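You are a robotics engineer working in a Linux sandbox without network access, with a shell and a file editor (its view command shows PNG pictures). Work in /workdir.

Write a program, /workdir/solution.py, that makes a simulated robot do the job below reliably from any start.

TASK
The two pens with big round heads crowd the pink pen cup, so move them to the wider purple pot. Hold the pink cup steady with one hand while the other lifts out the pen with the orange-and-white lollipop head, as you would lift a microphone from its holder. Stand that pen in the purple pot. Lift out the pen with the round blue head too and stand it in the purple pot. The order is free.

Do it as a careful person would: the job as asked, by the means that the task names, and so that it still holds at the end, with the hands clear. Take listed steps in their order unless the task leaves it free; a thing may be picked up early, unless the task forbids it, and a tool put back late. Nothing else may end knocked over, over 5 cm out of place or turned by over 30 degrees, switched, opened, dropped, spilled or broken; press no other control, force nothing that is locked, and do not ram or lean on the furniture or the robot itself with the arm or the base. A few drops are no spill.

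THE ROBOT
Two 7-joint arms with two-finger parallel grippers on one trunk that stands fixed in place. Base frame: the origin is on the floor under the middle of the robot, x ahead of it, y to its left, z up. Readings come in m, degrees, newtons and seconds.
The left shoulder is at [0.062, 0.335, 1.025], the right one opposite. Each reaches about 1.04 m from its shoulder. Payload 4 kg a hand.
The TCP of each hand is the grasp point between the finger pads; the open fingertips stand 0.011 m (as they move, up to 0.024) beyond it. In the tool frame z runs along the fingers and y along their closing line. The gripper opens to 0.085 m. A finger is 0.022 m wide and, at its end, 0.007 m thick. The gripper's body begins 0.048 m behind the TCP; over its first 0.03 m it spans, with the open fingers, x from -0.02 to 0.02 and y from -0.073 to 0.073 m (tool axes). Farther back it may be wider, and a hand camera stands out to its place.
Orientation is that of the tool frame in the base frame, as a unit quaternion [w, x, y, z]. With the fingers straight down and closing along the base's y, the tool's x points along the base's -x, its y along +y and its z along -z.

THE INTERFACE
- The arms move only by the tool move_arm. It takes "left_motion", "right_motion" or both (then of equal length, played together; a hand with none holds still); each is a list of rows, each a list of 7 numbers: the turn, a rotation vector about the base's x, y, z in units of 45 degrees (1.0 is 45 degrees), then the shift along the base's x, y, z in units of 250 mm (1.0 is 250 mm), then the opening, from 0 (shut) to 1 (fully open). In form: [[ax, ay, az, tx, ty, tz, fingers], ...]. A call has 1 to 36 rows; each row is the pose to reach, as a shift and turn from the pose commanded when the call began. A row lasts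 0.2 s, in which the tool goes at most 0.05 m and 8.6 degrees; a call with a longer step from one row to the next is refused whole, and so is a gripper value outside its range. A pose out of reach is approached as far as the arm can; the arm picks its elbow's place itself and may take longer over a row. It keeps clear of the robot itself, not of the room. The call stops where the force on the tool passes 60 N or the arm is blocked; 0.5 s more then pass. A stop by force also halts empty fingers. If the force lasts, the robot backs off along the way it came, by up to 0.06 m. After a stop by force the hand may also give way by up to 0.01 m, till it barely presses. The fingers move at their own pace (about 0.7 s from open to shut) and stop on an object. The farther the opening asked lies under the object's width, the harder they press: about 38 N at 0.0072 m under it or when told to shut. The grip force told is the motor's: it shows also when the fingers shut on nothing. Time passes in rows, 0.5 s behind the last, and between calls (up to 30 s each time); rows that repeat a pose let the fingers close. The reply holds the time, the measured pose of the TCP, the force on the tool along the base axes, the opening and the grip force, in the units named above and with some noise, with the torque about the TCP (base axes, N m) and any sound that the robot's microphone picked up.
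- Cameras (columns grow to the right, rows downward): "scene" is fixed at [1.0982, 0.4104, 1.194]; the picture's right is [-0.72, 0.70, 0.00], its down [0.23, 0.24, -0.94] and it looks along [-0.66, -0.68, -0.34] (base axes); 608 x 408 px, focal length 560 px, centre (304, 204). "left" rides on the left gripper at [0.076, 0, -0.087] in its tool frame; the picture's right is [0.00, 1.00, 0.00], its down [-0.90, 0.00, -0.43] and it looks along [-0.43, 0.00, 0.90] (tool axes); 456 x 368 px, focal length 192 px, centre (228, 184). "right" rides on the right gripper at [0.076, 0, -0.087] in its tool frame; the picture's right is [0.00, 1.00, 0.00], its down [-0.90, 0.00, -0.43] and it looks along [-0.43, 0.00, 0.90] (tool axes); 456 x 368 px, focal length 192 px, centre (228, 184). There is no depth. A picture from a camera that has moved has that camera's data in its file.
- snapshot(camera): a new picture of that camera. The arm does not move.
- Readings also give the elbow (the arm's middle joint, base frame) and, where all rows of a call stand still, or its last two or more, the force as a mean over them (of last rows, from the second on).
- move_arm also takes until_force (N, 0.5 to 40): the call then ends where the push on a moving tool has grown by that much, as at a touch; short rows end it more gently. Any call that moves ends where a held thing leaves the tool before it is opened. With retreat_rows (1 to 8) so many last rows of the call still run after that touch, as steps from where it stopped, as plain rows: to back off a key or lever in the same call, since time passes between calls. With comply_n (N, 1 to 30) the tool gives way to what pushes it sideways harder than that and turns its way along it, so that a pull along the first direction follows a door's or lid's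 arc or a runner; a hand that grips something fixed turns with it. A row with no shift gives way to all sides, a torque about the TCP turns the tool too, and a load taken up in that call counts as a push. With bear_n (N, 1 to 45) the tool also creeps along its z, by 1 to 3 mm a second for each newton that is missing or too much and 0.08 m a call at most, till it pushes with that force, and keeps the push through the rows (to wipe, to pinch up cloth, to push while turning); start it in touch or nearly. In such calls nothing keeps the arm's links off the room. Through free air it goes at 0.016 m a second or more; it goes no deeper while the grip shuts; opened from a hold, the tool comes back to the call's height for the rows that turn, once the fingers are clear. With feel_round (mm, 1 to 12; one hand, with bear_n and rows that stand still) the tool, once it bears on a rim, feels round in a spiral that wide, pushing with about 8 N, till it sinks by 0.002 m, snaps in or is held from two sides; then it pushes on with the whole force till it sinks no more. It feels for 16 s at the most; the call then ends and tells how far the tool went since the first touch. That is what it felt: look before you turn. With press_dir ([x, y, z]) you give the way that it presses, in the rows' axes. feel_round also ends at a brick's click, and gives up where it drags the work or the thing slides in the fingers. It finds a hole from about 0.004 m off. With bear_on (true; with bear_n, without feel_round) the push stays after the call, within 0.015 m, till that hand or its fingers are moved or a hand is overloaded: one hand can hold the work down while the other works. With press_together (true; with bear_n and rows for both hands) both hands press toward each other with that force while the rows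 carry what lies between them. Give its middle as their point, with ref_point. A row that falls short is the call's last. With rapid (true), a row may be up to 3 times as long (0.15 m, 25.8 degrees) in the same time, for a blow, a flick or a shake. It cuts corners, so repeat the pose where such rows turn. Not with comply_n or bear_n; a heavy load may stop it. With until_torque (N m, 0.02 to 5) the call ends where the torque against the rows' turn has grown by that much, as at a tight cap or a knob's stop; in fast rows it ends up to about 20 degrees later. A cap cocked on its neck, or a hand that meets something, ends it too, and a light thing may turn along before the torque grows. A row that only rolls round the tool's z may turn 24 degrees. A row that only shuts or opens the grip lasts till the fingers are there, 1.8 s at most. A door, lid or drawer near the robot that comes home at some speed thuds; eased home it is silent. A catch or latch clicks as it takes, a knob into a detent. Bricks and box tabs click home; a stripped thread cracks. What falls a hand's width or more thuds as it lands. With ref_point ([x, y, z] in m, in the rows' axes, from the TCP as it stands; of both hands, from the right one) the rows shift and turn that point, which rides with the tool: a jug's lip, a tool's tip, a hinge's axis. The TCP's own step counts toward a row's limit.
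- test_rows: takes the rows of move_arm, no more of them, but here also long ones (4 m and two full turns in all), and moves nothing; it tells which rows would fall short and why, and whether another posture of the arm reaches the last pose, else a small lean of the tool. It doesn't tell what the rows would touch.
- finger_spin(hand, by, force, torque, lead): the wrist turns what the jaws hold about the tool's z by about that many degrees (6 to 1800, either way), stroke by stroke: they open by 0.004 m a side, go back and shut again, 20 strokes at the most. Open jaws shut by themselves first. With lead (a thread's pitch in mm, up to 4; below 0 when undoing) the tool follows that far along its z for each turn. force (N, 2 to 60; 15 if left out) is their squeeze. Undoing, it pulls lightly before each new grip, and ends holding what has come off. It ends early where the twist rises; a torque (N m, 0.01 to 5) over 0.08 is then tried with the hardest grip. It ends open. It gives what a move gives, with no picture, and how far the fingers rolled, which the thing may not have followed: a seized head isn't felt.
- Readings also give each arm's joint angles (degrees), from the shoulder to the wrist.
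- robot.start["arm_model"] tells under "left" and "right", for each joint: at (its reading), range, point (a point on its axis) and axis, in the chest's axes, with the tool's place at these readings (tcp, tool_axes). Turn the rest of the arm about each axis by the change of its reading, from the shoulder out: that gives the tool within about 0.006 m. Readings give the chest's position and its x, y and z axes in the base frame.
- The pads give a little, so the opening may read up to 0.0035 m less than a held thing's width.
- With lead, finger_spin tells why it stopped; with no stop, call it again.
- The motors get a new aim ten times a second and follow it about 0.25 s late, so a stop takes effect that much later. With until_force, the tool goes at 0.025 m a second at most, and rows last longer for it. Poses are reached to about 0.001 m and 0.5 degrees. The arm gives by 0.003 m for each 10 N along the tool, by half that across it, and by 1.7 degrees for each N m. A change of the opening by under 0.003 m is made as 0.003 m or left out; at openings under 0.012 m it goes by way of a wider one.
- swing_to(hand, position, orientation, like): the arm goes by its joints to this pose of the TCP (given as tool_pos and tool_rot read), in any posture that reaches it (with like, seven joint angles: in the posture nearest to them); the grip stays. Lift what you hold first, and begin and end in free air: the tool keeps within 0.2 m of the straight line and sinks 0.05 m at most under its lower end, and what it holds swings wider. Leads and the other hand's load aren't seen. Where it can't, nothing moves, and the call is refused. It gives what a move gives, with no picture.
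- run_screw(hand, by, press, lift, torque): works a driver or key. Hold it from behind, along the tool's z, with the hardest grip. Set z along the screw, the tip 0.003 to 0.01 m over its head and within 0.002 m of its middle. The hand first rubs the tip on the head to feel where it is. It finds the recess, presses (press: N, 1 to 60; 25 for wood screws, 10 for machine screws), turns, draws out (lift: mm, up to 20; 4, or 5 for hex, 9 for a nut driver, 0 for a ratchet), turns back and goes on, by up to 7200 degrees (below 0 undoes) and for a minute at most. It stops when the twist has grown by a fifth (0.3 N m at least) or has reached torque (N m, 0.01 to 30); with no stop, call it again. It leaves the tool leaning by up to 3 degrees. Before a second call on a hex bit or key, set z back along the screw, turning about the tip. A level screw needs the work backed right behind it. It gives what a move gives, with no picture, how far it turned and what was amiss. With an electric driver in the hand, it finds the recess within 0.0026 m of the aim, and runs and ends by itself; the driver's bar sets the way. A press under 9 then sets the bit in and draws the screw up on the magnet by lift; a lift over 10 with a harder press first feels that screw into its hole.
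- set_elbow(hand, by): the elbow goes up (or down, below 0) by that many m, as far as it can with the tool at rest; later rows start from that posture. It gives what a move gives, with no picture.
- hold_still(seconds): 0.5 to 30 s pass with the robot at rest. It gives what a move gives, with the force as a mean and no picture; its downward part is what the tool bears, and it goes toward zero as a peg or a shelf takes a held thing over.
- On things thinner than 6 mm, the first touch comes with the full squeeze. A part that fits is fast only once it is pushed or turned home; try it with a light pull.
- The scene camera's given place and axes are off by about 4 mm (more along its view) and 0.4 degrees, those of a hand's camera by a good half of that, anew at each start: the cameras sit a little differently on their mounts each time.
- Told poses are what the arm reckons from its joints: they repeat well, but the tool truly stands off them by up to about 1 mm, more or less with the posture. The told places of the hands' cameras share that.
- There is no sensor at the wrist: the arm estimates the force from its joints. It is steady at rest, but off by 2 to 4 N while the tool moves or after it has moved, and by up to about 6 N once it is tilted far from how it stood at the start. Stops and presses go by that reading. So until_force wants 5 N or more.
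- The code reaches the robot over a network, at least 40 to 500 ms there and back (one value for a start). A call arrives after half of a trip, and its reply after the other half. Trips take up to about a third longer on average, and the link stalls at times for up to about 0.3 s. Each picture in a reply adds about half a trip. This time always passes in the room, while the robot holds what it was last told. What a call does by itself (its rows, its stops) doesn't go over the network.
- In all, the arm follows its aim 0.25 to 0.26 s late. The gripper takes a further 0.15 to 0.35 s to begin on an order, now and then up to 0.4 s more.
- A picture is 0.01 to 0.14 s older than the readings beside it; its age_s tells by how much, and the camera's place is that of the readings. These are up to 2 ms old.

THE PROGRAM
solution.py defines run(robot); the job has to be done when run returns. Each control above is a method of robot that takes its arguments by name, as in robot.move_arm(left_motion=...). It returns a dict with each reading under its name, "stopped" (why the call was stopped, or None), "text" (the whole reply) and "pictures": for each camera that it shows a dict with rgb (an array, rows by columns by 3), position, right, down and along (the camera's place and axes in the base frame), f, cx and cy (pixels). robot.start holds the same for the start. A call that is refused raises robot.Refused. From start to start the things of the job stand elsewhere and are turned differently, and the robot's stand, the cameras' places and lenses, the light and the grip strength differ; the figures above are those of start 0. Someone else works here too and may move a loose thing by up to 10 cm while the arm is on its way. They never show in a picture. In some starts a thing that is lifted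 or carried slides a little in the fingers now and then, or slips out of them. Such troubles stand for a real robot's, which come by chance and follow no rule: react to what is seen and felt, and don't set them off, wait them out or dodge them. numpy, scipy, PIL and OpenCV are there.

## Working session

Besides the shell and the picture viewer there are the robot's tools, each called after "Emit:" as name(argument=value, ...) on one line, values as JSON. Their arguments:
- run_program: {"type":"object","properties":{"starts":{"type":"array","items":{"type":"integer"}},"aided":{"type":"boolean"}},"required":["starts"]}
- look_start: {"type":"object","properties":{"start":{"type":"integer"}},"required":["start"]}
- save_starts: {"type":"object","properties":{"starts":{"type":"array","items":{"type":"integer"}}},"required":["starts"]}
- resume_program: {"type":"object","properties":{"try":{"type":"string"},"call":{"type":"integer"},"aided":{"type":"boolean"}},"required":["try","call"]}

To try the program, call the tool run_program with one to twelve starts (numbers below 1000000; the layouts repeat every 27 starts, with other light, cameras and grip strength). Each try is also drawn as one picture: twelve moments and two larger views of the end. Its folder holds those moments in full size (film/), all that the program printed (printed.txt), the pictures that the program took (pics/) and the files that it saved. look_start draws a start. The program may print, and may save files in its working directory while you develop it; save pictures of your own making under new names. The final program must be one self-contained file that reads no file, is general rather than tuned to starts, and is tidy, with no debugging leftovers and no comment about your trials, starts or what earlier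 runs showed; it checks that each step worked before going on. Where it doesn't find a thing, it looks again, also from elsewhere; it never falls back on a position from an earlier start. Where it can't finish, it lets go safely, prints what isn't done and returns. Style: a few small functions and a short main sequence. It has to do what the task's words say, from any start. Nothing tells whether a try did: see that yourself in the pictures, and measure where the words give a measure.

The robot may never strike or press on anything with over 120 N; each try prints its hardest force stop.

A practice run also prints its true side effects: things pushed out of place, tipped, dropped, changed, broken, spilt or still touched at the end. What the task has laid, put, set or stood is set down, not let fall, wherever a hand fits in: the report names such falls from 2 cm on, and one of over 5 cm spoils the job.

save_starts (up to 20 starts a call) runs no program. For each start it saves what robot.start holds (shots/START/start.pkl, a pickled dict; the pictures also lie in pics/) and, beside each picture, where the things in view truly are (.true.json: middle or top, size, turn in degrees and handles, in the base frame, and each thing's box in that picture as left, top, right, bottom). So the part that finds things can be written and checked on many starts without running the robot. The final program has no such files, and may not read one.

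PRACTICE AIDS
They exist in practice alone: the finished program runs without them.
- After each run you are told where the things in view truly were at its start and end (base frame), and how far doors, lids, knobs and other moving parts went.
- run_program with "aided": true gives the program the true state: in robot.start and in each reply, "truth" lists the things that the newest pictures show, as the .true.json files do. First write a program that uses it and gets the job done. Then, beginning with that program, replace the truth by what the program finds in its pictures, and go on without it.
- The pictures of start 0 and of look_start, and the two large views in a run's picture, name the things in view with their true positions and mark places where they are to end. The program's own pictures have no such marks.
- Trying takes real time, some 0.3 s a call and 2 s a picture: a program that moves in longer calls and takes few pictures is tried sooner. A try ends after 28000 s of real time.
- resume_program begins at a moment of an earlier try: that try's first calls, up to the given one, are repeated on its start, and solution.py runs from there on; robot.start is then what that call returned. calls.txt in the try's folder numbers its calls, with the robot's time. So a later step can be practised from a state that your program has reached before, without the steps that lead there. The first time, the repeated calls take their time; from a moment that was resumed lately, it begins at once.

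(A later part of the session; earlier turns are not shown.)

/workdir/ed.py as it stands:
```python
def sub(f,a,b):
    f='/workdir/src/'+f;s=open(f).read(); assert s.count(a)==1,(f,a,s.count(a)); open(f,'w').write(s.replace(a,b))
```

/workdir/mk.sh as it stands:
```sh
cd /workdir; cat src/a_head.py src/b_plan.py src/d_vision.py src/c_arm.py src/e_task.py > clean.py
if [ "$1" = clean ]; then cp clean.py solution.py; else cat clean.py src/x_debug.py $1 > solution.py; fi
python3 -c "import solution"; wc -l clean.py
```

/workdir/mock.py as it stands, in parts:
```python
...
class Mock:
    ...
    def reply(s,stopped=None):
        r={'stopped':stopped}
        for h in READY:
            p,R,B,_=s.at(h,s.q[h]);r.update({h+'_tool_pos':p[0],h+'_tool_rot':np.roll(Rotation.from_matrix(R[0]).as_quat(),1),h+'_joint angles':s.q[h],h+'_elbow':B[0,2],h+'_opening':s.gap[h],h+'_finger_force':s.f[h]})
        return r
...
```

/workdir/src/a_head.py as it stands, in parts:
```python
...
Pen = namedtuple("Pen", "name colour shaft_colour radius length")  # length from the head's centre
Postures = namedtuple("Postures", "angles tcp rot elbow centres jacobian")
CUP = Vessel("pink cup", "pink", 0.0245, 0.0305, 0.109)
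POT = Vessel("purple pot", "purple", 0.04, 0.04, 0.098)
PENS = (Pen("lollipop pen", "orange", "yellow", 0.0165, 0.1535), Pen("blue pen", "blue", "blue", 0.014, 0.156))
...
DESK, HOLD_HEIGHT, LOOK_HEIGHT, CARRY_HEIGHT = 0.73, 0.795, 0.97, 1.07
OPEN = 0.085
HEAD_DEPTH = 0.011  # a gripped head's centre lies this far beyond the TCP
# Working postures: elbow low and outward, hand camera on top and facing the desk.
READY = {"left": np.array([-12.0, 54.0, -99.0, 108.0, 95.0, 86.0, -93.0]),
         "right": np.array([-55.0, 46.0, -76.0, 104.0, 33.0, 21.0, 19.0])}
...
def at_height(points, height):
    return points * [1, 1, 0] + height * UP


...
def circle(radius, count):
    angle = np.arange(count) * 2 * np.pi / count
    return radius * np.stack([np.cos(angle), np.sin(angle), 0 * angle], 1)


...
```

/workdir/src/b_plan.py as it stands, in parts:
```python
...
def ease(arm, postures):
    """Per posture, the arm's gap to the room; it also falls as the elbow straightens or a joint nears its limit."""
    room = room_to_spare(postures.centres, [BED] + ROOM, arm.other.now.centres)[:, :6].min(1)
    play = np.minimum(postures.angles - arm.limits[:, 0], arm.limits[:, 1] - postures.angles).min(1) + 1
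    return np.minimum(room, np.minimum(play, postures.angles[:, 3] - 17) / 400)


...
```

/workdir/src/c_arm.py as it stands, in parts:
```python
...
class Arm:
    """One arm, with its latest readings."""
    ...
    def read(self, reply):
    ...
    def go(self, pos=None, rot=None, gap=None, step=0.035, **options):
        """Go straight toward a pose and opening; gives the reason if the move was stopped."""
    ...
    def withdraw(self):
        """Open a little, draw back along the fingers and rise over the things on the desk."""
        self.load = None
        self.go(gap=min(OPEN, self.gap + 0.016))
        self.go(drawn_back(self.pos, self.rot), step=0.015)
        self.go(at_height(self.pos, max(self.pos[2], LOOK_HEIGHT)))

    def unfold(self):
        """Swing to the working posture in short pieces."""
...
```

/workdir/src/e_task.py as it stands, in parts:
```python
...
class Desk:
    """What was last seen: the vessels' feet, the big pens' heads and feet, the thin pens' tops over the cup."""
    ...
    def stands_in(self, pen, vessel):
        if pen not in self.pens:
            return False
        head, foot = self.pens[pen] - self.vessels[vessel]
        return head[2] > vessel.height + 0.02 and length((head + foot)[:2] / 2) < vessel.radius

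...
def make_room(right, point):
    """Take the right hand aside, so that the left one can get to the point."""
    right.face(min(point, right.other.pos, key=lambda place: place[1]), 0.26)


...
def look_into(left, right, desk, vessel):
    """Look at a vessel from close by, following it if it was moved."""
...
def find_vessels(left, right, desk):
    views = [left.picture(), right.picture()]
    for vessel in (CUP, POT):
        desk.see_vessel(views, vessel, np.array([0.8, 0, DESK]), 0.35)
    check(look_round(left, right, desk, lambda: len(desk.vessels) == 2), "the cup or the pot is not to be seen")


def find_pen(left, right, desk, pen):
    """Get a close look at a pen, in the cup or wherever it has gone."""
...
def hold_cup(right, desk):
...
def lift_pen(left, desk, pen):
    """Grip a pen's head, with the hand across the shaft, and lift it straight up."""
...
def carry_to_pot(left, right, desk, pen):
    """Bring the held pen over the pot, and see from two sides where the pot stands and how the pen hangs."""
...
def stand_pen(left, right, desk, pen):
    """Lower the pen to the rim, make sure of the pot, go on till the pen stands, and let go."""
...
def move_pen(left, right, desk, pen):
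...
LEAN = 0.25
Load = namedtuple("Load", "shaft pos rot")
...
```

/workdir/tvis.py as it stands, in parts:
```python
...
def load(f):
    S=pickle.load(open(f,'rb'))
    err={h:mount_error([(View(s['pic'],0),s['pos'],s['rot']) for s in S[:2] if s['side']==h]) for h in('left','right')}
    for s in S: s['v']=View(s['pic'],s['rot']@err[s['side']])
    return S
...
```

```bash
cd /workdir && cat src/c_arm.py src/e_task.py
```

```text
# ---------------------------------------------------------------- arms

class Arm:
    """One arm, with its latest readings."""

    def __init__(self, robot, side):
        self.robot, self.side, self.other = robot, side, None
        self.model = robot.start["arm_model"][side]
        self.limits = np.array(self.model["range"]) + [2, -2]
        self.chest = np.array(robot.start["chest position"])
        self.asked, self.load, self.mount_errors = OPEN, None, []
        self.read(robot.start)

    def read(self, reply):
        self.pos = np.array(reply[f"{self.side}_tool_pos"])
        self.rot = Rotation.from_quat(np.roll(reply[f"{self.side}_tool_rot"], -1)).as_matrix()
        self.angles = np.array(reply[f"{self.side}_joint angles"])
        self.now = self.at(self.angles)
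        self.gap = reply[f"{self.side}_opening"]
        self.holding = reply[f"{self.side}_finger_force"] > 4
        return reply["stopped"]

    def at(self, angles):
        return kinematics(self.model, self.chest, np.atleast_2d(angles))

    def hand_balls(self):
        shares = np.array(list(itertools.product((0, 0.5, 1), repeat=3)))
        points = np.array([low + shares * (high - low) for low, high in hand_boxes(self.gap)])
        return balls(self.pos + points @ self.rot.T, 0.004)

    def picture(self):
        view = View(self.robot.snapshot(camera=self.side)["pictures"][self.side])
        if self.gap > OPEN - 0.001:
            self.mount_errors.append(mount_error(view, self.pos, self.rot))
        view.position += self.rot @ np.median(self.mount_errors or [np.zeros(3)], 0)
        return view

    def go(self, pos=None, rot=None, gap=None, step=0.035, **options):
        """Go straight toward a pose and opening; gives the reason if the move was stopped."""
        shift = np.zeros(3) if pos is None else pos - self.pos
        turn = np.zeros(3) if rot is None else np.degrees(turn_between(self.rot, rot))
        self.asked = self.asked if gap is None else gap
        count = min(36, int(max(length(shift) / step, length(turn) / 7)) + 1)
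        rows = [[*(turn * i / count / 45), *(shift * i / count / 0.25), self.asked / OPEN]
                for i in range(1, count + 1)]
        reply = self.robot.move_arm(**{f"{self.side}_motion": rows}, **options)
        self.other.read(reply)
        return self.read(reply)

    def move(self, pos, rot=None, gap=None, step=0.035):
        stopped = self.go(pos, rot, gap, step)
        check(not stopped and length(self.pos - pos) < 0.008, stopped or f"the {self.side} arm fell short")

    def touch(self, pos, slack):
        """Go slowly to pos, or till something is touched within slack of it."""
        self.go(pos, step=0.004, until_force=7)
        check(length(self.pos - pos) < slack, f"the {self.side} hand met something too early")

    def withdraw(self):
        """Open a little, draw back along the fingers and rise over the things on the desk."""
        self.load = None
        self.go(gap=min(OPEN, self.gap + 0.016))
        self.go(drawn_back(self.pos, self.rot), step=0.015)
        self.go(at_height(self.pos, max(self.pos[2], LOOK_HEIGHT)))

    def unfold(self):
        """Swing to the working posture in short pieces."""
        path = way_to_ready(self)
        for a, b in zip(path, path[1:]):
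            for angles in np.linspace(a, b, int(np.ceil(np.abs(b - a).max() / 50)) + 1)[1:]:
                posture = self.at(angles)
                quat = np.roll(Rotation.from_matrix(posture.rot[0]).as_quat(), 1)
                stopped = self.read(self.robot.swing_to(hand=self.side, position=posture.tcp[0].tolist(),
                                                        orientation=quat.tolist(), like=angles.tolist()))
                check(not stopped, stopped)

    def choose(self, rots, stops, gap, things, costs=0):
        """Of many tool turns, each with its stops, the handiest free one; the elbow is set to suit it."""
        stops, postures = np.array(stops), swivels(self)
        boxes, things = hand_boxes(gap), things + [self.other.hand_balls(), DESK_TOP, MONITOR]
        costs = costs + 0.1 * length(turn_between(aim(EASY_AIM[self.side]), rots)) ** 2
        order = np.argsort(costs)[:900]
        costs[order] += [crowding(stops[:, i], rots[i], boxes, things) for i in order]
        order = sorted(order[costs[order] < 6], key=costs.item)
        rises = postures.elbow[:, 2] - postures.elbow[0, 2]
        for first in range(0, len(order), 30):
            turn, elbow = np.transpose(list(itertools.product(order[first:first + 30], range(len(rises)))))
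            least = ease_on_the_way(self, postures.angles[elbow], rots[turn], stops[:, turn])
            total = costs[turn] - 2 * np.minimum(least, 0.03) + 0.1 * np.abs(rises[elbow])
            best = np.where(least > 0, total, np.inf).argmin()
            if least[best] > 0:
                if elbow[best]:
                    self.read(self.robot.set_elbow(hand=self.side, by=float(rises[elbow[best]])))
                return rots[turn[best]], stops[:, turn[best]]
        raise Trouble(f"no free way for the {self.side} hand")

    def face(self, point, distance, from_elsewhere=False):
        """Hover at a distance from a point, with the camera on it."""
        rots = aims(range(-90, 111, 10), (0, 12, 20, 30))
        ways = unit(at_height(rots[..., 2], 0))
        sameness = np.maximum(ways @ unit(at_height(self.rot[:, 2], 0)) - 0.7, 0)
        wide_berth = self.other.hand_balls() + [0, 0, 0, 0.015]
        rot, (place,) = self.choose(rots, [at_height(point - distance * ways, LOOK_HEIGHT)], OPEN, [wide_berth],
                                    2 * sameness * from_elsewhere)
        self.move(place, rot, OPEN)


# ---------------------------------------------------------------- the desk

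class Desk:
    """What was last seen: the vessels' feet, the big pens' heads and feet, the thin pens' tops over the cup."""

    def __init__(self):
        self.vessels, self.pens, self.thin_pens = {}, {}, []

    def things(self, *but):
        cup = self.vessels[CUP]
        return ([vessel_balls(vessel, foot) for vessel, foot in self.vessels.items() if vessel not in but]
                + [pen_balls(*ends, pen.radius) for pen, ends in self.pens.items() if pen not in but]
                + [pen_balls(cup + top, cup, SHAFT_RADIUS) for top in self.thin_pens])

    def stands_in(self, pen, vessel):
        if pen not in self.pens:
            return False
        head, foot = self.pens[pen] - self.vessels[vessel]
        return head[2] > vessel.height + 0.02 and length((head + foot)[:2] / 2) < vessel.radius

    def see_vessel(self, views, vessel, near, span):
        foot, fit = fit_vessel(views, vessel, near, span)
        if fit < 0.2:
            return False
        for pen in self.pens:
            if self.stands_in(pen, vessel):
                self.pens[pen] += foot - self.vessels[vessel]
        self.vessels[vessel] = foot
        return True

    def see_pens(self, views, near):
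        for pen in PENS:
            if pen in self.pens and length((self.pens[pen][0] - near)[:2]) > 0.1:
                continue
            self.pens.pop(pen, None)
            head, fit = fit_ball(views, pen.colour, pen.radius, at_height(near, DESK + 0.09), [0.2, 0.2, 0.08])
            foot, seen = fit_shaft(views, pen, head, list(self.vessels.values()))
            if fit > 0.25 and seen > 0:
                self.pens[pen] = np.array([head, foot])
        cup = self.vessels[CUP]
        if length((cup - near)[:2]) < 0.06:
            fits = [fit_ball(views, colour, SHAFT_RADIUS, cup + 0.15 * UP, [0.05, 0.05, 0.01])
                    for colour in THIN_PEN_COLOURS]
            self.thin_pens = [top - cup for top, fit in fits if fit > 0.15]


def make_room(right, point):
    """Take the right hand aside, so that the left one can get to the point."""
    right.face(min(point, right.other.pos, key=lambda place: place[1]), 0.26)


def look(left, right, desk, point):
    """Look at a point with both hands and note what stands round it; gives the vessels seen."""
    make_room(right, point)
    left.face(point, 0.1)
    right.face(point, 0.15)
    views = [left.picture(), right.picture()]
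    seen = [vessel for vessel in (CUP, POT) if desk.see_vessel(views, vessel, point, 0.2)]
    if len(desk.vessels) == 2:
        desk.see_pens(views, point)
    return seen


def look_into(left, right, desk, vessel):
    """Look at a vessel from close by, following it if it was moved."""
    for shift in np.vstack([np.zeros((2, 3)), circle(0.04, 3)]):
        point = desk.vessels[vessel] + shift
        if vessel in look(left, right, desk, point) and length(desk.vessels[vessel] - point) < 0.05:
            return
    raise Trouble(f"the {vessel.name} is not to be seen")


def look_round(left, right, desk, found):
    """Look over the desk, place by place, till found() holds."""
    for x, y in ((0.78, 0), (0.62, 0.1), (0.9, 0.1), (0.9, -0.15), (0.62, -0.15), (0.78, 0.28), (0.78, -0.3)):
        if not found():
            with contextlib.suppress(Trouble):
                look(left, right, desk, np.array([x, y, DESK]))
    return found()


def find_vessels(left, right, desk):
    views = [left.picture(), right.picture()]
    for vessel in (CUP, POT):
        desk.see_vessel(views, vessel, np.array([0.8, 0, DESK]), 0.35)
    check(look_round(left, right, desk, lambda: len(desk.vessels) == 2), "the cup or the pot is not to be seen")


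def find_pen(left, right, desk, pen):
    """Get a close look at a pen, in the cup or wherever it has gone."""
    desk.pens.pop(pen, None)
    look_into(left, right, desk, CUP)
    if not desk.stands_in(pen, CUP):
        check(look_round(left, right, desk, lambda: pen in desk.pens), f"the {pen.name} is not to be seen")
        look(left, right, desk, desk.pens[pen][0])
        check(pen in desk.pens, f"the {pen.name} is not where it seemed")


# ---------------------------------------------------------------- steps

def hold_cup(right, desk):
    cup, rots = desk.vessels[CUP], aims(range(20, 111, 5), (12, 18))
    grips = at_height(cup, HOLD_HEIGHT) - 0.006 * rots[..., 2]
    rot, (before, grip) = right.choose(rots, [grips - 0.065 * rots[..., 2], grips], OPEN, desk.things(CUP))
    right.move(before, rot)
    seen = desk.see_vessel([right.other.picture(), right.picture()], CUP, cup, 0.12)
    check(seen and length(desk.vessels[CUP] - cup) < 0.008, "the cup has moved")
    right.move(grip + desk.vessels[CUP] - cup, step=0.015)
    for margin in (0.005, -0.004):
        right.go(gap=CUP.radius + CUP.foot_radius + margin)
    check(right.holding, "the cup is not between the fingers")


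def lift_pen(left, desk, pen):
    """Grip a pen's head, with the hand across the shaft, and lift it straight up."""
    (head, foot), gap = desk.pens[pen], 2 * pen.radius + 0.012
    rots = tilt_to(head - foot) @ aims(range(-180, 180, 10), (0, 12, 22, 32, 42), (-15, 0, 15))
    rots = rots[rots[:, 2, 2] < 0]
    grips, backs = head - HEAD_DEPTH * rots[..., 2], -0.045 * rots[..., 2]
    stops = [at_height(grips + backs, LOOK_HEIGHT), grips + backs, grips + backs / 3, grips,
             at_height(grips, CARRY_HEIGHT)]
    rot, (over, before, _, grip, lifted) = left.choose(rots, stops, gap, desk.things(pen))
    left.move(over, rot, gap)
    left.move(before, step=0.025)
    seen, fit = fit_ball([left.picture()], pen.colour, pen.radius, head, [0.02, 0.02, 0])
    check(fit > 0.25 and length(seen - head) < 0.009, f"the {pen.name} has moved")
    left.touch(grip + seen - head, 0.005)
    left.go(gap=2 * pen.radius - 0.005)
    check(left.holding and abs(left.gap - 2 * pen.radius) < 0.004, f"the {pen.name} is not gripped well")
    left.load = Load((foot - head) @ rot, grip, rot)
    del desk.pens[pen]
    left.move(lifted, step=0.02)


def plan_standing(left, desk, pen):
    """Tool turn and stops that stand the held pen in the pot, a little aslant, clear of the rim and the other pen."""
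    leans = np.array([tilt_to(UP + side) for side in circle(LEAN, 12)])
    spins = Rotation.from_rotvec(np.outer(range(0, 360, 10), UP), degrees=True).as_matrix()
    rots = (leans[:, None] @ spins @ tilt_to(-left.load.shaft).T).reshape(-1, 3, 3)
    rots, spots = rots[rots[:, 0, 2] > 0], np.vstack([np.zeros(3), circle(0.017, 8)])
    rots, feet = np.repeat(rots, len(spots), 0), desk.vessels[POT] + 0.004 * UP + np.tile(spots, (len(rots), 1))
    heads, others, costs = feet - rots @ left.load.shaft, np.vstack(desk.things()), 0
    for points, doubt in zip(np.linspace(feet, heads, 12), np.linspace(0.007, 0.002, 12)):
        apart = points[:, None] - others[:, :3]
        gaps_on_the_way_down = np.hypot(length(apart[..., :2]), np.maximum(apart[..., 2], 0)) - others[:, 3]
        costs = np.maximum(costs, 2 * np.exp((SHAFT_RADIUS - gaps_on_the_way_down.min(1)) / doubt))
    grips = heads - HEAD_DEPTH * rots[..., 2]
    stops = [at_height(grips, CARRY_HEIGHT), grips + 0.06 * UP, grips, drawn_back(grips, rots)]
    return left.choose(rots, stops, 2 * pen.radius + 0.016, desk.things(), costs)


def carry_to_pot(left, right, desk, pen):
    """Bring the held pen over the pot, and see from two sides where the pot stands and how the pen hangs."""
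    pot, views = desk.vessels[POT], []
    make_room(right, pot)
    rot, stops = plan_standing(left, desk, pen)
    left.move(stops[0], rot, step=0.025)
    for from_elsewhere in (False, True):
        right.face(pot, 0.18, from_elsewhere)
        views.append(right.picture())
    head = left.pos + HEAD_DEPTH * left.rot[:, 2]
    foot = fit_shaft(views, pen, head, [head + rot @ left.load.shaft])[0]
    left.load = left.load._replace(shaft=(foot - head) @ left.rot)
    check(desk.see_vessel(views, POT, pot, 0.15) and length(desk.vessels[POT] - pot) < 0.02, "the pot has moved")


def stand_pen(left, right, desk, pen):
    """Lower the pen to the rim, make sure of the pot, go on till the pen stands, and let go."""
    pot = desk.vessels[POT]
    rot, (over, _, grip, _) = plan_standing(left, desk, pen)
    left.move(over, rot, step=0.025)
    left.move(grip + (POT.height + 0.015) * UP, step=0.02)
    seen = desk.see_vessel([right.picture()], POT, pot, 0.15)
    check(seen and length(desk.vessels[POT] - pot) < 0.01, "the pot has moved")
    left.move(grip + 0.025 * UP, step=0.015)
    left.touch(grip - 0.01 * UP, 0.03)
    check(left.holding, f"the {pen.name} slipped out")
    left.withdraw()


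def move_pen(left, right, desk, pen):
    if not left.holding:
        find_pen(left, right, desk, pen)
        if desk.stands_in(pen, CUP):
            hold_cup(right, desk)
            lift_pen(left, desk, pen)
            right.withdraw()
        else:
            make_room(right, desk.pens[pen][0])
            lift_pen(left, desk, pen)
    carry_to_pot(left, right, desk, pen)
    stand_pen(left, right, desk, pen)
    look_into(left, right, desk, POT)


def stand_back(left, right):
    """Bring both hands clear; a pen that is safely gripped stays in the hand."""
    left.go()
    if left.holding and left.load:
        left.go(at_height(left.pos, CARRY_HEIGHT), step=0.02)
    for arm in (left, right):
        if arm.pos[2] < LOOK_HEIGHT - 0.01:
            arm.withdraw()


LEAN = 0.25
Load = namedtuple("Load", "shaft pos rot")


def run(robot):
    left, right, desk, waiting = Arm(robot, "left"), Arm(robot, "right"), Desk(), PENS
    left.other, right.other = right, left
    right.unfold()
    left.unfold()
    find_vessels(left, right, desk)
    for _ in range(7):
        try:
            move_pen(left, right, desk, waiting[0])
            waiting = [pen for pen in PENS if not desk.stands_in(pen, POT)]
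        except (Trouble, robot.Refused) as trouble:
            print("Trouble:", trouble)
            stand_back(left, right)
        if not waiting:
            break
    for pen in waiting:
        print(f"Not done: the {pen.name} does not stand in the purple pot.")
```

```bash
cd /workdir && cat src/d_vision.py src/x_debug.py mock.py ed.py
```

```text
# ---------------------------------------------------------------- seeing

class View:
    """A hand camera's picture, as maps of how well each pixel fits each colour."""

    def __init__(self, picture):
        self.position = np.array(picture["position"])
        self.axes = np.array([picture["right"], picture["down"], picture["along"]])
        self.focal, self.centre = picture["f"], np.array([picture["cx"], picture["cy"]]) - 0.5
        log = np.log(cv2.GaussianBlur(picture["rgb"].astype(np.float32), (0, 0), 0.7) + 6)
        light, tint = log.mean(2), log[..., ::2] - log[..., 1:2]
        tint -= np.median(tint[light > np.median(light)], 0)
        hue, chroma = np.degrees(np.arctan2(tint[..., 1], tint[..., 0])), length(tint)
        dark = np.clip(np.percentile(light, 70) - light - 0.2, 0, 0.7)
        self.maps = {"light": light, "black": dark * np.clip(2 - chroma / 0.2, 0, 1)}
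        for name, (middle, tolerance, full) in COLOURS.items():
            self.maps[name] = (np.clip(2 - 2 * np.abs(hue - middle) / tolerance, 0, 1)
                               * np.clip(1.3 * chroma / full - 0.3, 0, 1))

    def sample(self, name, points):
        """A map's values where points in space appear."""
        local = (points - self.position) @ self.axes.T
        pixel = self.centre + self.focal * local[..., :2] / np.maximum(local[..., 2:], 1e-3)
        return map_coordinates(self.maps[name], [pixel[..., 1], pixel[..., 0]], order=1)


def search(score, centre, spans, step, finest=0.0005):
    """Best point and its score on ever finer grids; score takes points and the grid's step."""
    spans = np.array(spans, float)
    while True:
        ticks = [np.arange(-n, n + 1) * step for n in np.ceil(spans / step)]
        points = centre + np.stack(np.meshgrid(*ticks), -1).reshape(-1, 3)
        scores = score(points, step)
        centre = points[scores.argmax()]
        if step <= finest:
            return centre, scores.max()
        spans, step = np.minimum(spans, 1.5 * step), step / 2


def mount_error(view, pos, rot):
    """How far a hand camera sits off its told place, going by where it sees its open fingers."""
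    edges = np.array(GRIPPER_EDGES) / 1000
    edges = np.concatenate([edges, edges * [1, -1, 1]]) @ rot.T + pos
    points = np.linspace(edges[:, 0], edges[:, 1], 10)[1:-1]
    rays = points - view.position
    across = unit(np.cross(rays, edges[:, 1] - edges[:, 0])) * length(rays)[..., None]

    def score(errors, step):
        seen, aside = points - (errors @ rot.T)[:, None, None], across * max(0.005, 9 * step)
        jump = view.sample("light", seen + aside) - view.sample("light", seen - aside)
        return np.tanh(2 * np.abs(jump)).mean((1, 2))
    return search(score, np.zeros(3), [0.007, 0.007, 0.01], 0.0012)[0]


def vessel_outline(vessel, feet, eye, grow):
    """Points on the outline, seen from eye, of a vessel standing at each of feet."""
    offset = eye - feet
    facing = np.arctan2(offset[:, 1:2], offset[:, :1])
    half = np.arccos(vessel.radius / np.maximum(vessel.radius, np.hypot(offset[:, :1], offset[:, 1:2])))
    arc, side = np.linspace(-1, 1, 14), np.linspace(0, 1, 12)[1:-1]
    angle = facing + np.hstack([half * arc, np.pi + (np.pi - half) * arc, half + 0 * side, -half + 0 * side])
    level = np.concatenate([0 * arc, 0 * arc + 1, side, side])
    radius = vessel.foot_radius + level * (vessel.radius - vessel.foot_radius) + grow
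    height = level * (vessel.height + grow) - grow / 2
    return feet[:, None] + np.stack([radius * np.cos(angle), radius * np.sin(angle), height + 0 * angle], -1)


def fit_vessel(views, vessel, near, span):
    """Middle of a vessel's foot within span of near, and how well its outline fits."""
    def score(feet, step):
        grow = max(step, 0.002)
        return np.mean([view.sample(vessel.colour, vessel_outline(vessel, feet, view.position, -grow))
                        - view.sample(vessel.colour, vessel_outline(vessel, feet, view.position, grow))
                        for view in views], (0, 2))
    return search(score, at_height(near, DESK), [span, span, 0], 0.008)


def fit_ball(views, colour, radius, near, spans):
    """Centre of a ball within spans of near, and how well its outline fits in all views."""
    cos, sin, _ = circle(1, 24).T[..., None]

    def outline_fit(view, centres, grow):
        ray = unit(centres - view.position)[:, None]
        across = unit(np.cross(ray, view.axes[1]))
        ring = cos * across + sin * np.cross(ray, across)
        core, inside, outside = (view.sample(colour, centres[:, None] + r * ring).mean(1)
                                 for r in (radius / 2, radius - grow, radius + grow))
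        return 0.25 * core + 0.75 * inside - outside

    def score(centres, step):
        scores = np.full(len(centres), -1.0)
        probes = centres[:, None] + circle(radius / 2, 3)
        likely = np.argsort(-np.prod([view.sample(colour, probes).mean(1) + 0.05 for view in views], 0))[:3000]
        fits = [outline_fit(view, centres[likely], max(0.7 * step, 0.0013)) for view in views]
        scores[likely] = (np.mean(fits, 0) + np.min(fits, 0)) / 2
        return scores
    return search(score, near, spans, radius / 3)


def fit_shaft(views, pen, head, likely_feet):
    """A pen's foot, and the length of shaft seen; where little shows, the likely feet decide."""
    along, piece = np.linspace(pen.radius + 0.003, pen.length - 0.003, 24, retstep=True)

    def score(turns, step):
        ways, seen = Rotation.from_rotvec(turns).apply(-UP), []
        line = head + along[:, None] * ways[:, None]
        for view in views:
            flank = np.cross(head - view.position, ways)[:, None]
            on, off = (sum(view.sample(pen.shaft_colour, line + side * width * unit(flank)) for side in (-1, 1)) / 2
                       for width in (0.0018, 0.0075))
            size = length(flank) * length(head - view.position) / length(line - view.position) ** 2
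            seen.append(piece * ((on - off) * size).sum(1))
        surprise = length(head + pen.length * ways[:, None] - likely_feet).min(1)
        return np.mean(seen, 0) - np.minimum(4 * surprise ** 2, 0.015)
    turn, seen = search(score, np.zeros(3), [2.2, 2.2, 0], 0.035, 0.01)
    return head + pen.length * Rotation.from_rotvec(turn).apply(-UP), seen




# ---- development wrapper
import pickle, time
np.set_printoptions(precision=3, suppress=True, linewidth=220)
SH, TR, LOG = [], {}, []
START0 = {'arm_model': {'left': {'at': [24.83, 23.54, -12.64, 78.6, 5.14, 78.49, 142.61], 'range': [[-175.0, 175.0], [-126.0, 126.0], [-175.0, 175.0], [2.0, 145.0], [-175.0, 175.0], [-117.0, 117.0], [-175.0, 175.0]], 'point': [[0.06, 0.33, -0.1284], [0.0623, 0.3349, 0.0], [0.1412, 0.3054, 0.1929], [0.2137, 0.265, 0.3863], [0.3719, 0.1356, 0.345], [0.4541, 0.0723, 0.3238], [0.4539, 0.0723, 0.1563]], 'axis': [[0.0, 0.0, -1.0], [0.42, 0.9075, 0.0], [0.3624, -0.1677, 0.9168], [0.5919, 0.8012, -0.0874], [0.7773, -0.5962, -0.2007], [0.6086, 0.7935, 0.0003], [-0.0008, 0.001, -1.0]], 'slides': [False, False, False, False, False, False, False], 'tcp': [0.4538, 0.0725, 0.0143], 'tool_axes': [[-1.0, 0.0017, 0.0008], [0.0017, 1.0, 0.001], [-0.0008, 0.001, -1.0]]}, 'right': {'at': [-36.5, 37.46, -78.68, 90.04, 36.93, 83.02, 135.44], 'range': [[-175.0, 175.0], [-126.0, 126.0], [-175.0, 175.0], [2.0, 145.0], [-175.0, 175.0], [-117.0, 117.0], [-175.0, 175.0]], 'point': [[0.06, -0.33, -0.1284], [0.0568, -0.3343, 0.0], [0.1559, -0.4156, 0.167], [0.2555, -0.4877, 0.3378], [0.3998, -0.3388, 0.3166], [0.4747, -0.2649, 0.3039], [0.4748, -0.2646, 0.1364]], 'axis': [[0.0, 0.0, 1.0], [0.5949, 0.8038, 0.0], [-0.4889, 0.3618, -0.7938], [-0.5089, 0.6207, 0.5964], [-0.7082, -0.6958, 0.1199], [-0.7008, 0.7133,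 0.0], [-0.0012, -0.0012, 1.0]], 'slides': [False, False, False, False, False, False, False], 'tcp': [0.475, -0.2644, -0.0056], 'tool_axes': [[-1.0, 0.0011, -0.0012], [0.0011, 1.0, 0.0012], [0.0012, 0.0012, -1.0]]}}, 'chest position': [-0.0001, -0.0, 1.0248]}
def _wrap(name):
    f = globals()[name]
    def g(views, *a):
        t = time.process_time(); r = f(views, *a)
        LOG.append(f"  {name} {getattr(a[0], 'name', a[0])} v{[v.n for v in views]} {r[0]} {r[1]:.3f} ({time.process_time()-t:.1f}s)")
        return r
    globals()[name] = g
for _n in ('fit_vessel', 'fit_ball', 'fit_shaft'): _wrap(_n)
def _eul(R): return np.round(Rotation.from_matrix(R @ np.array([[0, 0, 1], [0, -1, 0], [1, 0, 0]])).as_euler('ZYX', degrees=True)).astype(int)
_choose = Arm.choose
def choose(self, rots, stops, gap, things, costs=0):
    t = time.process_time(); r = _choose(self, rots, stops, gap, things, costs)
    if len(stops) > 1:
        g = [int(1000 * (box_distance((th[:, :3] - r[1][:, None]) @ r[0], hand_boxes(gap)) - th[:, 3]).min()) for th in things + [self.other.hand_balls()]]
        LOG.append(f"  choose {self.side} n{len(rots)} {_eul(r[0])} gaps {g} ({time.process_time()-t:.1f}s)")
    return r
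Arm.choose = choose
_picture = Arm.picture
def picture(self):
    v = _picture(self); v.n = len(SH) - 1
    SH[-1].update(pos=self.pos, rot=self.rot, gap=self.gap, position=v.position)
    return v
Arm.picture = picture
class Spy:
    def __init__(s, r): s.r = r; s.start = {**START0, **r.start}; s.Refused = r.Refused; s.note(r.start)
    def note(s, rep):
        for t in rep.get('truth') or []:
            if 'pen' in t['name']:
                o = TR.get(t['name'])
                if o and t['name'] in ('pen pot', 'pink pen cup', 'lilac pen', 'white pen') and length(np.subtract(o['centre'], t['centre'])) > .004:
                    print('!!MOVED', len(LOG), t['name'], o['centre'], '->', t['centre'])
                TR[t['name']] = t
    def __getattr__(s, n):
        def call(**k):
            rep = getattr(s.r, n)(**k); s.note(rep)
            if n == 'snapshot':
                SH.append(dict(side=k['camera'], pic=rep['pictures'][k['camera']], truth=dict(TR)))
                LOG.append(f"snap {len(SH)-1} {k['camera']}")
            elif 'left_tool_pos' in rep:
                h = k.get('hand') or ('left' if 'left_motion' in k else 'right')
                R = Rotation.from_quat(np.roll(rep[h + '_tool_rot'], -1)).as_matrix()
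                LOG.append(f"{rep['time']:.1f} {n[:5]} {h[0]} {np.array(rep[h+'_tool_pos'])} {_eul(R)} g{1000*rep[h+'_opening']:.1f} f{rep[h+'_finger_force']:.0f} F{np.round(rep[h+'_force']).astype(int)} el{np.round(rep[h+'_elbow'],2)} q{np.round(rep[h+'_joint angles']).astype(int)} {rep['stopped'] or ''} {rep.get('sound') or ''}")
                s.time = rep['time']
            return rep
        return call
_run = run
def run(robot):
    spy = Spy(robot)
    try: _run(spy)
    finally:
        if TR: print('END', [(n[:4], TR[n]['tilt'], np.round(1000 * (np.array(TR[n]['centre']) - TR['pen pot']['centre'])).astype(int).tolist()) for n in ('lollipop pen', 'blue topper pen')])
        open('log.txt', 'w').write('\n'.join(LOG)); pickle.dump(SH, open('shots.pkl', 'wb'))
"""Kinematic stand-in for the robot, with perfect seeing, to count planning failures."""
import pickle,sys,time,importlib.util
import numpy as np
from scipy.spatial.transform import Rotation
exec(open('clean.py').read())
np.set_printoptions(precision=3,suppress=True,linewidth=200)
D=pickle.load(open('postures.pkl','rb'))
def eul(R): return np.round(Rotation.from_matrix(R @ np.array([[0, 0, 1], [0, -1, 0], [1, 0, 0]])).as_euler('ZYX', degrees=True)).astype(int)
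class Mock:
    class Refused(Exception): pass
    def __init__(s,d):
        s.d=d;s.q={h:np.array(d[h+'_joint angles']) for h in READY};s.gap={h:OPEN for h in READY};s.f={h:0 for h in READY};s.held=None;s.worst=1;s.n=0;s.ne=0;s.notes=[]
        s.start={**d,**s.reply()}
    def at(s,h,q): k=kinematics(s.d['arm_model'][h],np.array(s.d['chest position']),np.atleast_2d(q));return k.tcp,k.rot,k.centres,k.jacobian
    def reply(s,stopped=None):
        r={'stopped':stopped}
        for h in READY:
            p,R,B,_=s.at(h,s.q[h]);r.update({h+'_tool_pos':p[0],h+'_tool_rot':np.roll(Rotation.from_matrix(R[0]).as_quat(),1),h+'_joint angles':s.q[h],h+'_elbow':B[0,2],h+'_opening':s.gap[h],h+'_finger_force':s.f[h]})
        return r
    def swing_to(s,hand,position,orientation,like): s.q[hand]=np.array(like);s.carry();return s.reply()
    def set_elbow(s,hand,by):
        s.ne+=1;q=s.q[hand];z0=s.at(hand,q)[2][0,2,2];lim=np.array(s.d['arm_model'][hand]['range'])
        for _ in range(300):
            b=q+np.outer([.5,-.5],np.linalg.svd(s.at(hand,q)[3][0])[2][-1]);z=np.sign(by)*(s.at(hand,b)[2][:,2,2]-z0)
            if z.max()>abs(by) or (np.clip(b[z.argmax()],*lim.T)!=b[z.argmax()]).any(): break
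            q=b[z.argmax()]
        s.q[hand]=q;return s.reply()
    def carry(s):
        p,R=[x[0] for x in s.at('left',s.q['left'])[:2]]
        if s.held: W[s.held[0]]=p+s.held[1]@R.T
    def move_arm(s,left_motion=None,right_motion=None,**k):
        s.n+=1;h='left' if left_motion else 'right';q=s.q[h];p0,R0=[x[0] for x in s.at(h,q)[:2]];lim=np.array(s.d['arm_model'][h]['range'])
        o='right' if left_motion else 'left';po,Ro=[x[0] for x in s.at(o,s.q[o])[:2]]
        sh=np.array(list(itertools.product((0,.5,1),repeat=3)));OH=balls(po+np.array([a+sh*(b-a) for a,b in hand_boxes(s.gap[o])])@Ro.T,0)
        for row in left_motion or right_motion:
            p,R=p0+.25*np.array(row[3:6]),Rotation.from_rotvec(np.array(row[:3])*45,degrees=True).as_matrix()@R0
            for rem in (3,2,1,1):
                P,M,B,J=[x[0] for x in s.at(h,q)];e=np.r_[p-P,turn_between(M,R)]
                w=q+np.degrees(J.T@np.linalg.solve(J@J.T+1e-5*np.eye(6),e))/rem;a=np.clip(w,*lim.T)
                if (a!=w).any(): e2=J@np.radians(w-a);J=J*(a==w);a=np.clip(a+np.degrees(J.T@np.linalg.solve(J@J.T+1e-5*np.eye(6),e2)),*lim.T)
                q=a
            c=s.d['cup'];cl={'room':(box_distance(B,[[[c[0]-.515,-2,1.438],[2,2,3]],[[c[0]-.515,c[1]+.68,0],[2,2,3]],[[.15,-2,0],[2,c[1]-.82,3]],[[c[0]+.39,-2,0],[2,2,1.04]]])-ARM_RADII*.75).min()}
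            T={'hand':OH,**{k.name:pen_balls(*W[k],k.radius) for k in PENS if not(h=='left' and length(W[k][0]-P)<.07 or h=='left' and s.held and s.held[0]==k)},'pot':vessel_balls(POT,W[POT])}
            for k,t in T.items(): cl[k]=(box_distance((t[:,:3]-P)@M,hand_boxes(s.gap[h]))-t[:,3]).min()
            if h=='left' and s.held:
                t=pen_balls(*(P+s.held[1]@M.T),s.held[0].radius);cl['held-hand']=(box_distance((t[:,:3]-po)@Ro,hand_boxes(s.gap[o]))-t[:,3]).min()
            k=min(cl,key=cl.get)
            if cl[k]<s.worst: s.worst=cl[k];s.what=(h[0],k,sys._getframe(3).f_code.co_name,sys._getframe(4).f_code.co_name)
            if length(e)>.02: break
        s.q[h]=q;g=row[6]*OPEN;s.gap[h],s.f[h]=g,0;s.carry()
        if h=='right' and g<.056: s.gap[h],s.f[h]=.056,30
        if h=='left':
            was=s.held;s.held=None
            for pen in PENS:
                if length(W[pen][0]-P)<.02 and g<2*pen.radius: s.held=(pen,(W[pen]-P)@M);s.gap[h],s.f[h]=2*pen.radius,30
            if was and not s.held:
                hd,ft=W[was[0]]
                if length((ft-W[POT])[:2])<.04:
                    u=unit(at_height(hd-ft,0));f=W[POT]-.035*u+.004*UP;W[was[0]]=np.array([f+was[0].length*unit(UP+.72*u),f])
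        return s.reply()
Arm.picture=lambda s:None
W={}
def fit_vessel(v,k,near,span): return W[k].copy(),.6*(np.abs(W[k]-near)[:2].max()<span)
def fit_ball(v,c,r,near,spans):
    p={'lilac':W[CUP]+[-.0233,.012,.158],'black':W[CUP]+[-.0045,.024,.147],**{k.colour:W[k][0] for k in PENS}}[c];return p.copy(),.6*(np.abs(p-near)[:2].max()<spans[0])
def fit_shaft(v,pen,head,l): return W[pen][1].copy(),.05
def trial(st,mode,seed):
    rng=np.random.default_rng(seed);d=D[st];W[CUP],W[POT]=at_height(d['cup'],DESK),at_height(d['pot'],DESK);front=W[CUP][0]-.17
    def dirn(): a=rng.uniform(0,7);return np.array([np.cos(a),np.sin(a),0])
    if mode=='moved':
        k=(CUP,POT)[rng.integers(2)];o=W[k]
        while True:
            W[k]=o+rng.uniform(.05,.1)*dirn()
            if length(W[CUP]-W[POT])>.085 and front+.045<W[k][0]<front+.5 and W[k][1]>d['cup'][1]-.1: break
    c=W[CUP]
    for pen,h,f in zip(PENS,([-.0211,-.0268,.1556],[.0239,-.0162,.16]),([.003,.003,.005],[.005,-.005,.005])): W[pen]=c+np.array([h,f])
    pen=PENS[rng.integers(2)];u=dirn()
    if mode=='lean': f=c-.019*u+.004*UP;W[pen]=np.array([f+pen.length*unit(UP+.42*u),f])
    if mode=='slid': f=c+[-.02,-.005,.004];W[PENS[1]]=np.array([c+[.036,-.007,.149],f])
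    if mode=='desk':
        while True:
            h=W[(CUP,POT)[rng.integers(2)]]+rng.uniform(.06,.2)*dirn()+pen.radius*UP;f=at_height(h+pen.length*dirn(),DESK+.004);P=np.linspace(h,f,20)
            if all(length((P-W[k])[:,:2]).min()>k.radius+.02 for k in(CUP,POT)) and front+.02<h[0]<front+.5: break
        W[pen]=np.array([h,f])
    info=f"cup{W[CUP][:2]} pot{W[POT][:2]}"+(f" {pen.name[:4]} {W[pen][:,:2].ravel()}" if mode in('desk','lean') else '')
    m=Mock(d);out=[];globals()['print']=lambda *a:out.append(' '.join(map(str,a)));t=time.time()
    try: run(m)
    finally: del globals()['print']
    ok=not any('Not done' in o for o in out)
    if not ok or out or m.worst<.002 or V: print(mode,st,seed,'ok' if ok else 'FAIL','TWIN'*bool(m.q['left'][1]<0),f'n{m.n} e{m.ne} worst {1000*m.worst:.0f} {m.what} {time.time()-t:.0f}s',info,sorted(set(o[:45] for o in out if 'Not done' not in o)),flush=True)
    return ok
if __name__=='__main__':
    V=len(sys.argv)>3;mode=sys.argv[1];L=eval(sys.argv[2]);K=list(D)
    r=[trial(s if s in D else K[s%len(K)],mode,s) for s in L];print(mode,sum(r),'of',len(r))
def sub(f,a,b):
    f='/workdir/src/'+f;s=open(f).read(); assert s.count(a)==1,(f,a,s.count(a)); open(f,'w').write(s.replace(a,b))
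```

```bash
cd /workdir && cp -r src src_v2 && python3 - <<'E'
from ed import sub
sub('b_plan.py','''    """Per posture, the arm's gap to the room; it also falls as the elbow straightens or a joint nears its limit."""''',
'''    """Per posture, the arm's gap to the room; it also falls near a joint's limit or a singular posture."""''')
sub('b_plan.py','''    return np.minimum(room, np.minimum(play, postures.angles[:, 3] - 17) / 400)''',
'''    agility = np.linalg.svd(postures.jacobian, compute_uv=False)[:, -1] - 0.033
    return np.min([room, play / 400, agility], 0)''')
sub('a_head.py','''Postures = namedtuple''','''Load = namedtuple("Load", "pen shaft pos rot")  # the shaft in the tool frame, and the pose in which it was gripped
Postures = namedtuple''')
sub('a_head.py','''HEAD_DEPTH = 0.011  # a gripped head's centre lies this far beyond the TCP
''','''HEAD_DEPTH = 0.011  # a gripped head's centre lies this far beyond the TCP
SLANT = 0.25  # a pen is stood with this slope off the vertical, so that it tips the planned way
''')
sub('e_task.py','circle(LEAN, 12)','circle(SLANT, 12)')
sub('e_task.py','Load((foot - head) @ rot, grip, rot)','Load(pen, (foot - head) @ rot, left.pos, rot)')
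s=open('src/e_task.py').read()
i=s.index('def move_pen(')
s=s[:i]+'''def move_pen(left, right, desk, pen):
    """Take a pen to the pot from wherever it is: the cup, the desk, or already the hand."""
    if not left.load:
        find_pen(left, right, desk, pen)
        if desk.stands_in(pen, POT):
            return
        if desk.stands_in(pen, CUP):
            hold_cup(right, desk)
            lift_pen(left, desk, pen)
            right.withdraw()
        else:
            make_room(right, desk.pens[pen][0])
            lift_pen(left, desk, pen)
    carry_to_pot(left, right, desk, pen)
    stand_pen(left, right, desk, pen)
    look_into(left, right, desk, POT)


def stand_back(left, right):
    """Bring both hands clear; a pen that is safely gripped stays in the hand."""
    left.go()
    if left.load:
        left.go(at_height(left.pos, CARRY_HEIGHT), step=0.02)
    for arm in (left, right):
        if arm.pos[2] < LOOK_HEIGHT - 0.01:
            arm.withdraw()


def put_back(left, right):
    """Set the held pen down where it was taken."""
    _, _, pos, rot = left.load
    with contextlib.suppress(Trouble):
        make_room(right, pos)
    left.go(at_height(pos, CARRY_HEIGHT), rot, step=0.025)
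    left.go(pos, step=0.004, until_force=7)
    left.withdraw()


def run(robot):
    left, right, desk = Arm(robot, "left"), Arm(robot, "right"), Desk()
    left.other, right.other = right, left
    for pen in PENS * 5:
        try:
            if len(desk.vessels) < 2:
                right.unfold()
                left.unfold()
                find_vessels(left, right, desk)
            if not desk.stands_in(pen, POT):
                move_pen(left, right, desk, left.load.pen if left.load else pen)
        except (Trouble, robot.Refused) as trouble:
            print("Trouble:", trouble)
            stand_back(left, right)
    if left.load:
        put_back(left, right)
    for pen in PENS:
        if not desk.stands_in(pen, POT):
            print(f"Not done: the {pen.name} does not stand in the purple pot.")
'''
open('src/e_task.py','w').write(s)
sub('c_arm.py','''        return reply["stopped"]
''','''        if not self.holding:
            self.load = None
        return reply["stopped"]
''')
E
grep -n "holding\|\.load" src/*.py; ls runs; cat runs/*248*/calls.txt | tail -12; grep -n -i "slip\|leaves\|left the" runs/*248*/*.txt | head
```

```text
src/c_arm.py:11:        self.asked, self.load, self.mount_errors = OPEN, None, []
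src/c_arm.py:20:        self.holding = reply[f"{self.side}_finger_force"] > 4
src/c_arm.py:21:        if not self.holding:
src/c_arm.py:22:            self.load = None
src/c_arm.py:63:        self.load = None
src/e_task.py:111:    check(right.holding, "the cup is not between the fingers")
src/e_task.py:129:    check(left.holding and abs(left.gap - 2 * pen.radius) < 0.004, f"the {pen.name} is not gripped well")
src/e_task.py:130:    left.load = Load(pen, (foot - head) @ rot, left.pos, rot)
src/e_task.py:139:    rots = (leans[:, None] @ spins @ tilt_to(-left.load.shaft).T).reshape(-1, 3, 3)
src/e_task.py:142:    heads, others, costs = feet - rots @ left.load.shaft, np.vstack(desk.things()), 0
src/e_task.py:162:    foot = fit_shaft(views, pen, head, [head + rot @ left.load.shaft])[0]
src/e_task.py:163:    left.load = left.load._replace(shaft=(foot - head) @ left.rot)
src/e_task.py:177:    check(left.holding, f"the {pen.name} slipped out")
src/e_task.py:183:    if not left.load:
src/e_task.py:202:    if left.load:
src/e_task.py:211:    _, _, pos, rot = left.load
src/e_task.py:229:                move_pen(left, right, desk, left.load.pen if left.load else pen)
src/e_task.py:233:    if left.load:
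src/x_exp.py:6:        for k in range(4 if s or not L.holding else 1):
src/x_exp.py:9:        if not L.holding: break
003_start0
005_start16
009_start1
009_start10
009_start14
009_start15
009_start19
009_start2
009_start22
009_start4
010_start1
010_start22
011_start1
011_start14
011_start16
011_start248
012_start248
013_start248
014_start248
015_start1
015_start14
015_start16
015_start3
015_start9
35 64.8 s move_arm
36 66.8 s move_arm
37 66.8 s snapshot
38 67.0 s snapshot
39 69.1 s move_arm
40 69.1 s snapshot
41 70.7 s move_arm
42 71.4 s move_arm
43 71.5 s snapshot
44 71.6 s snapshot
45 71.7 s snapshot
46 71.8 s snapshot
runs/011_start248/log.txt:59:71.3 move_ l [0.716 0.128 0.961] [-12  36   5] g25.3 f0 F[-1  2  0] el[0.38 0.45 1.27] q[157 -55 109 107 121  51 -90] stopped in row 8 (left hand): the held thing left the tool; the commanded pose is now the measured one 
runs/011_start248/printed.txt:1:Trouble: stopped in row 8 (left hand): the held thing left the tool; the commanded pose is now the measured one
runs/012_start248/log.txt:5:72.6 move_ l [0.717 0.128 0.996] [-11  36   5] g24.8 f1 F[-1  1 -1] el[0.36 0.45 1.29] q[156 -52 107 104 115  50 -84] stopped in row 2 (left hand): the held thing left the tool; the commanded pose is now the measured one 
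runs/012_start248/printed.txt:3:[0.717 0.128 0.996] 0.0248 [0.656, 0.157, 0.807] 130 [-192.    1.   58.] stopped in row 2 (left hand): the held thing left the tool; the commanded pose is now the measured one
```

```bash
cd /workdir && python3 - <<'E'
from ed import sub
sub('c_arm.py','''        if not self.holding:
            self.load = None
''','')
sub('e_task.py','''    left.go()
    if left.load:
        left.go(at_height(left.pos, CARRY_HEIGHT), step=0.02)
''','''    left.go()
    if left.load and left.holding:
        left.go(at_height(left.pos, CARRY_HEIGHT), step=0.02)
    else:
        left.load = None
''')
E
sh mk.sh; export OMP_NUM_THREADS=1; (timeout 560 python3 mock.py plain "range(0,14)" > m1.txt 2>&1 &) ; timeout 560 python3 mock.py plain "list(range(14,27))+[248]" > m2.txt 2>&1; sleep 15; cat m1.txt m2.txt
```

```text
750 clean.py
plain 14 of 14
plain 14 of 14
```

```bash
cd /workdir && export OMP_NUM_THREADS=1; cp clean.py clean_m.py; sed "s/open('clean.py')/open('clean_m.py')/" mock.py > mock_m.py; nohup sh -c 'python3 mock_m.py moved "range(0,27)"; python3 mock_m.py lean "range(0,27)"; python3 mock_m.py desk "range(0,27)"' > m1.txt 2>&1 &
echo started
```

```text
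started
```

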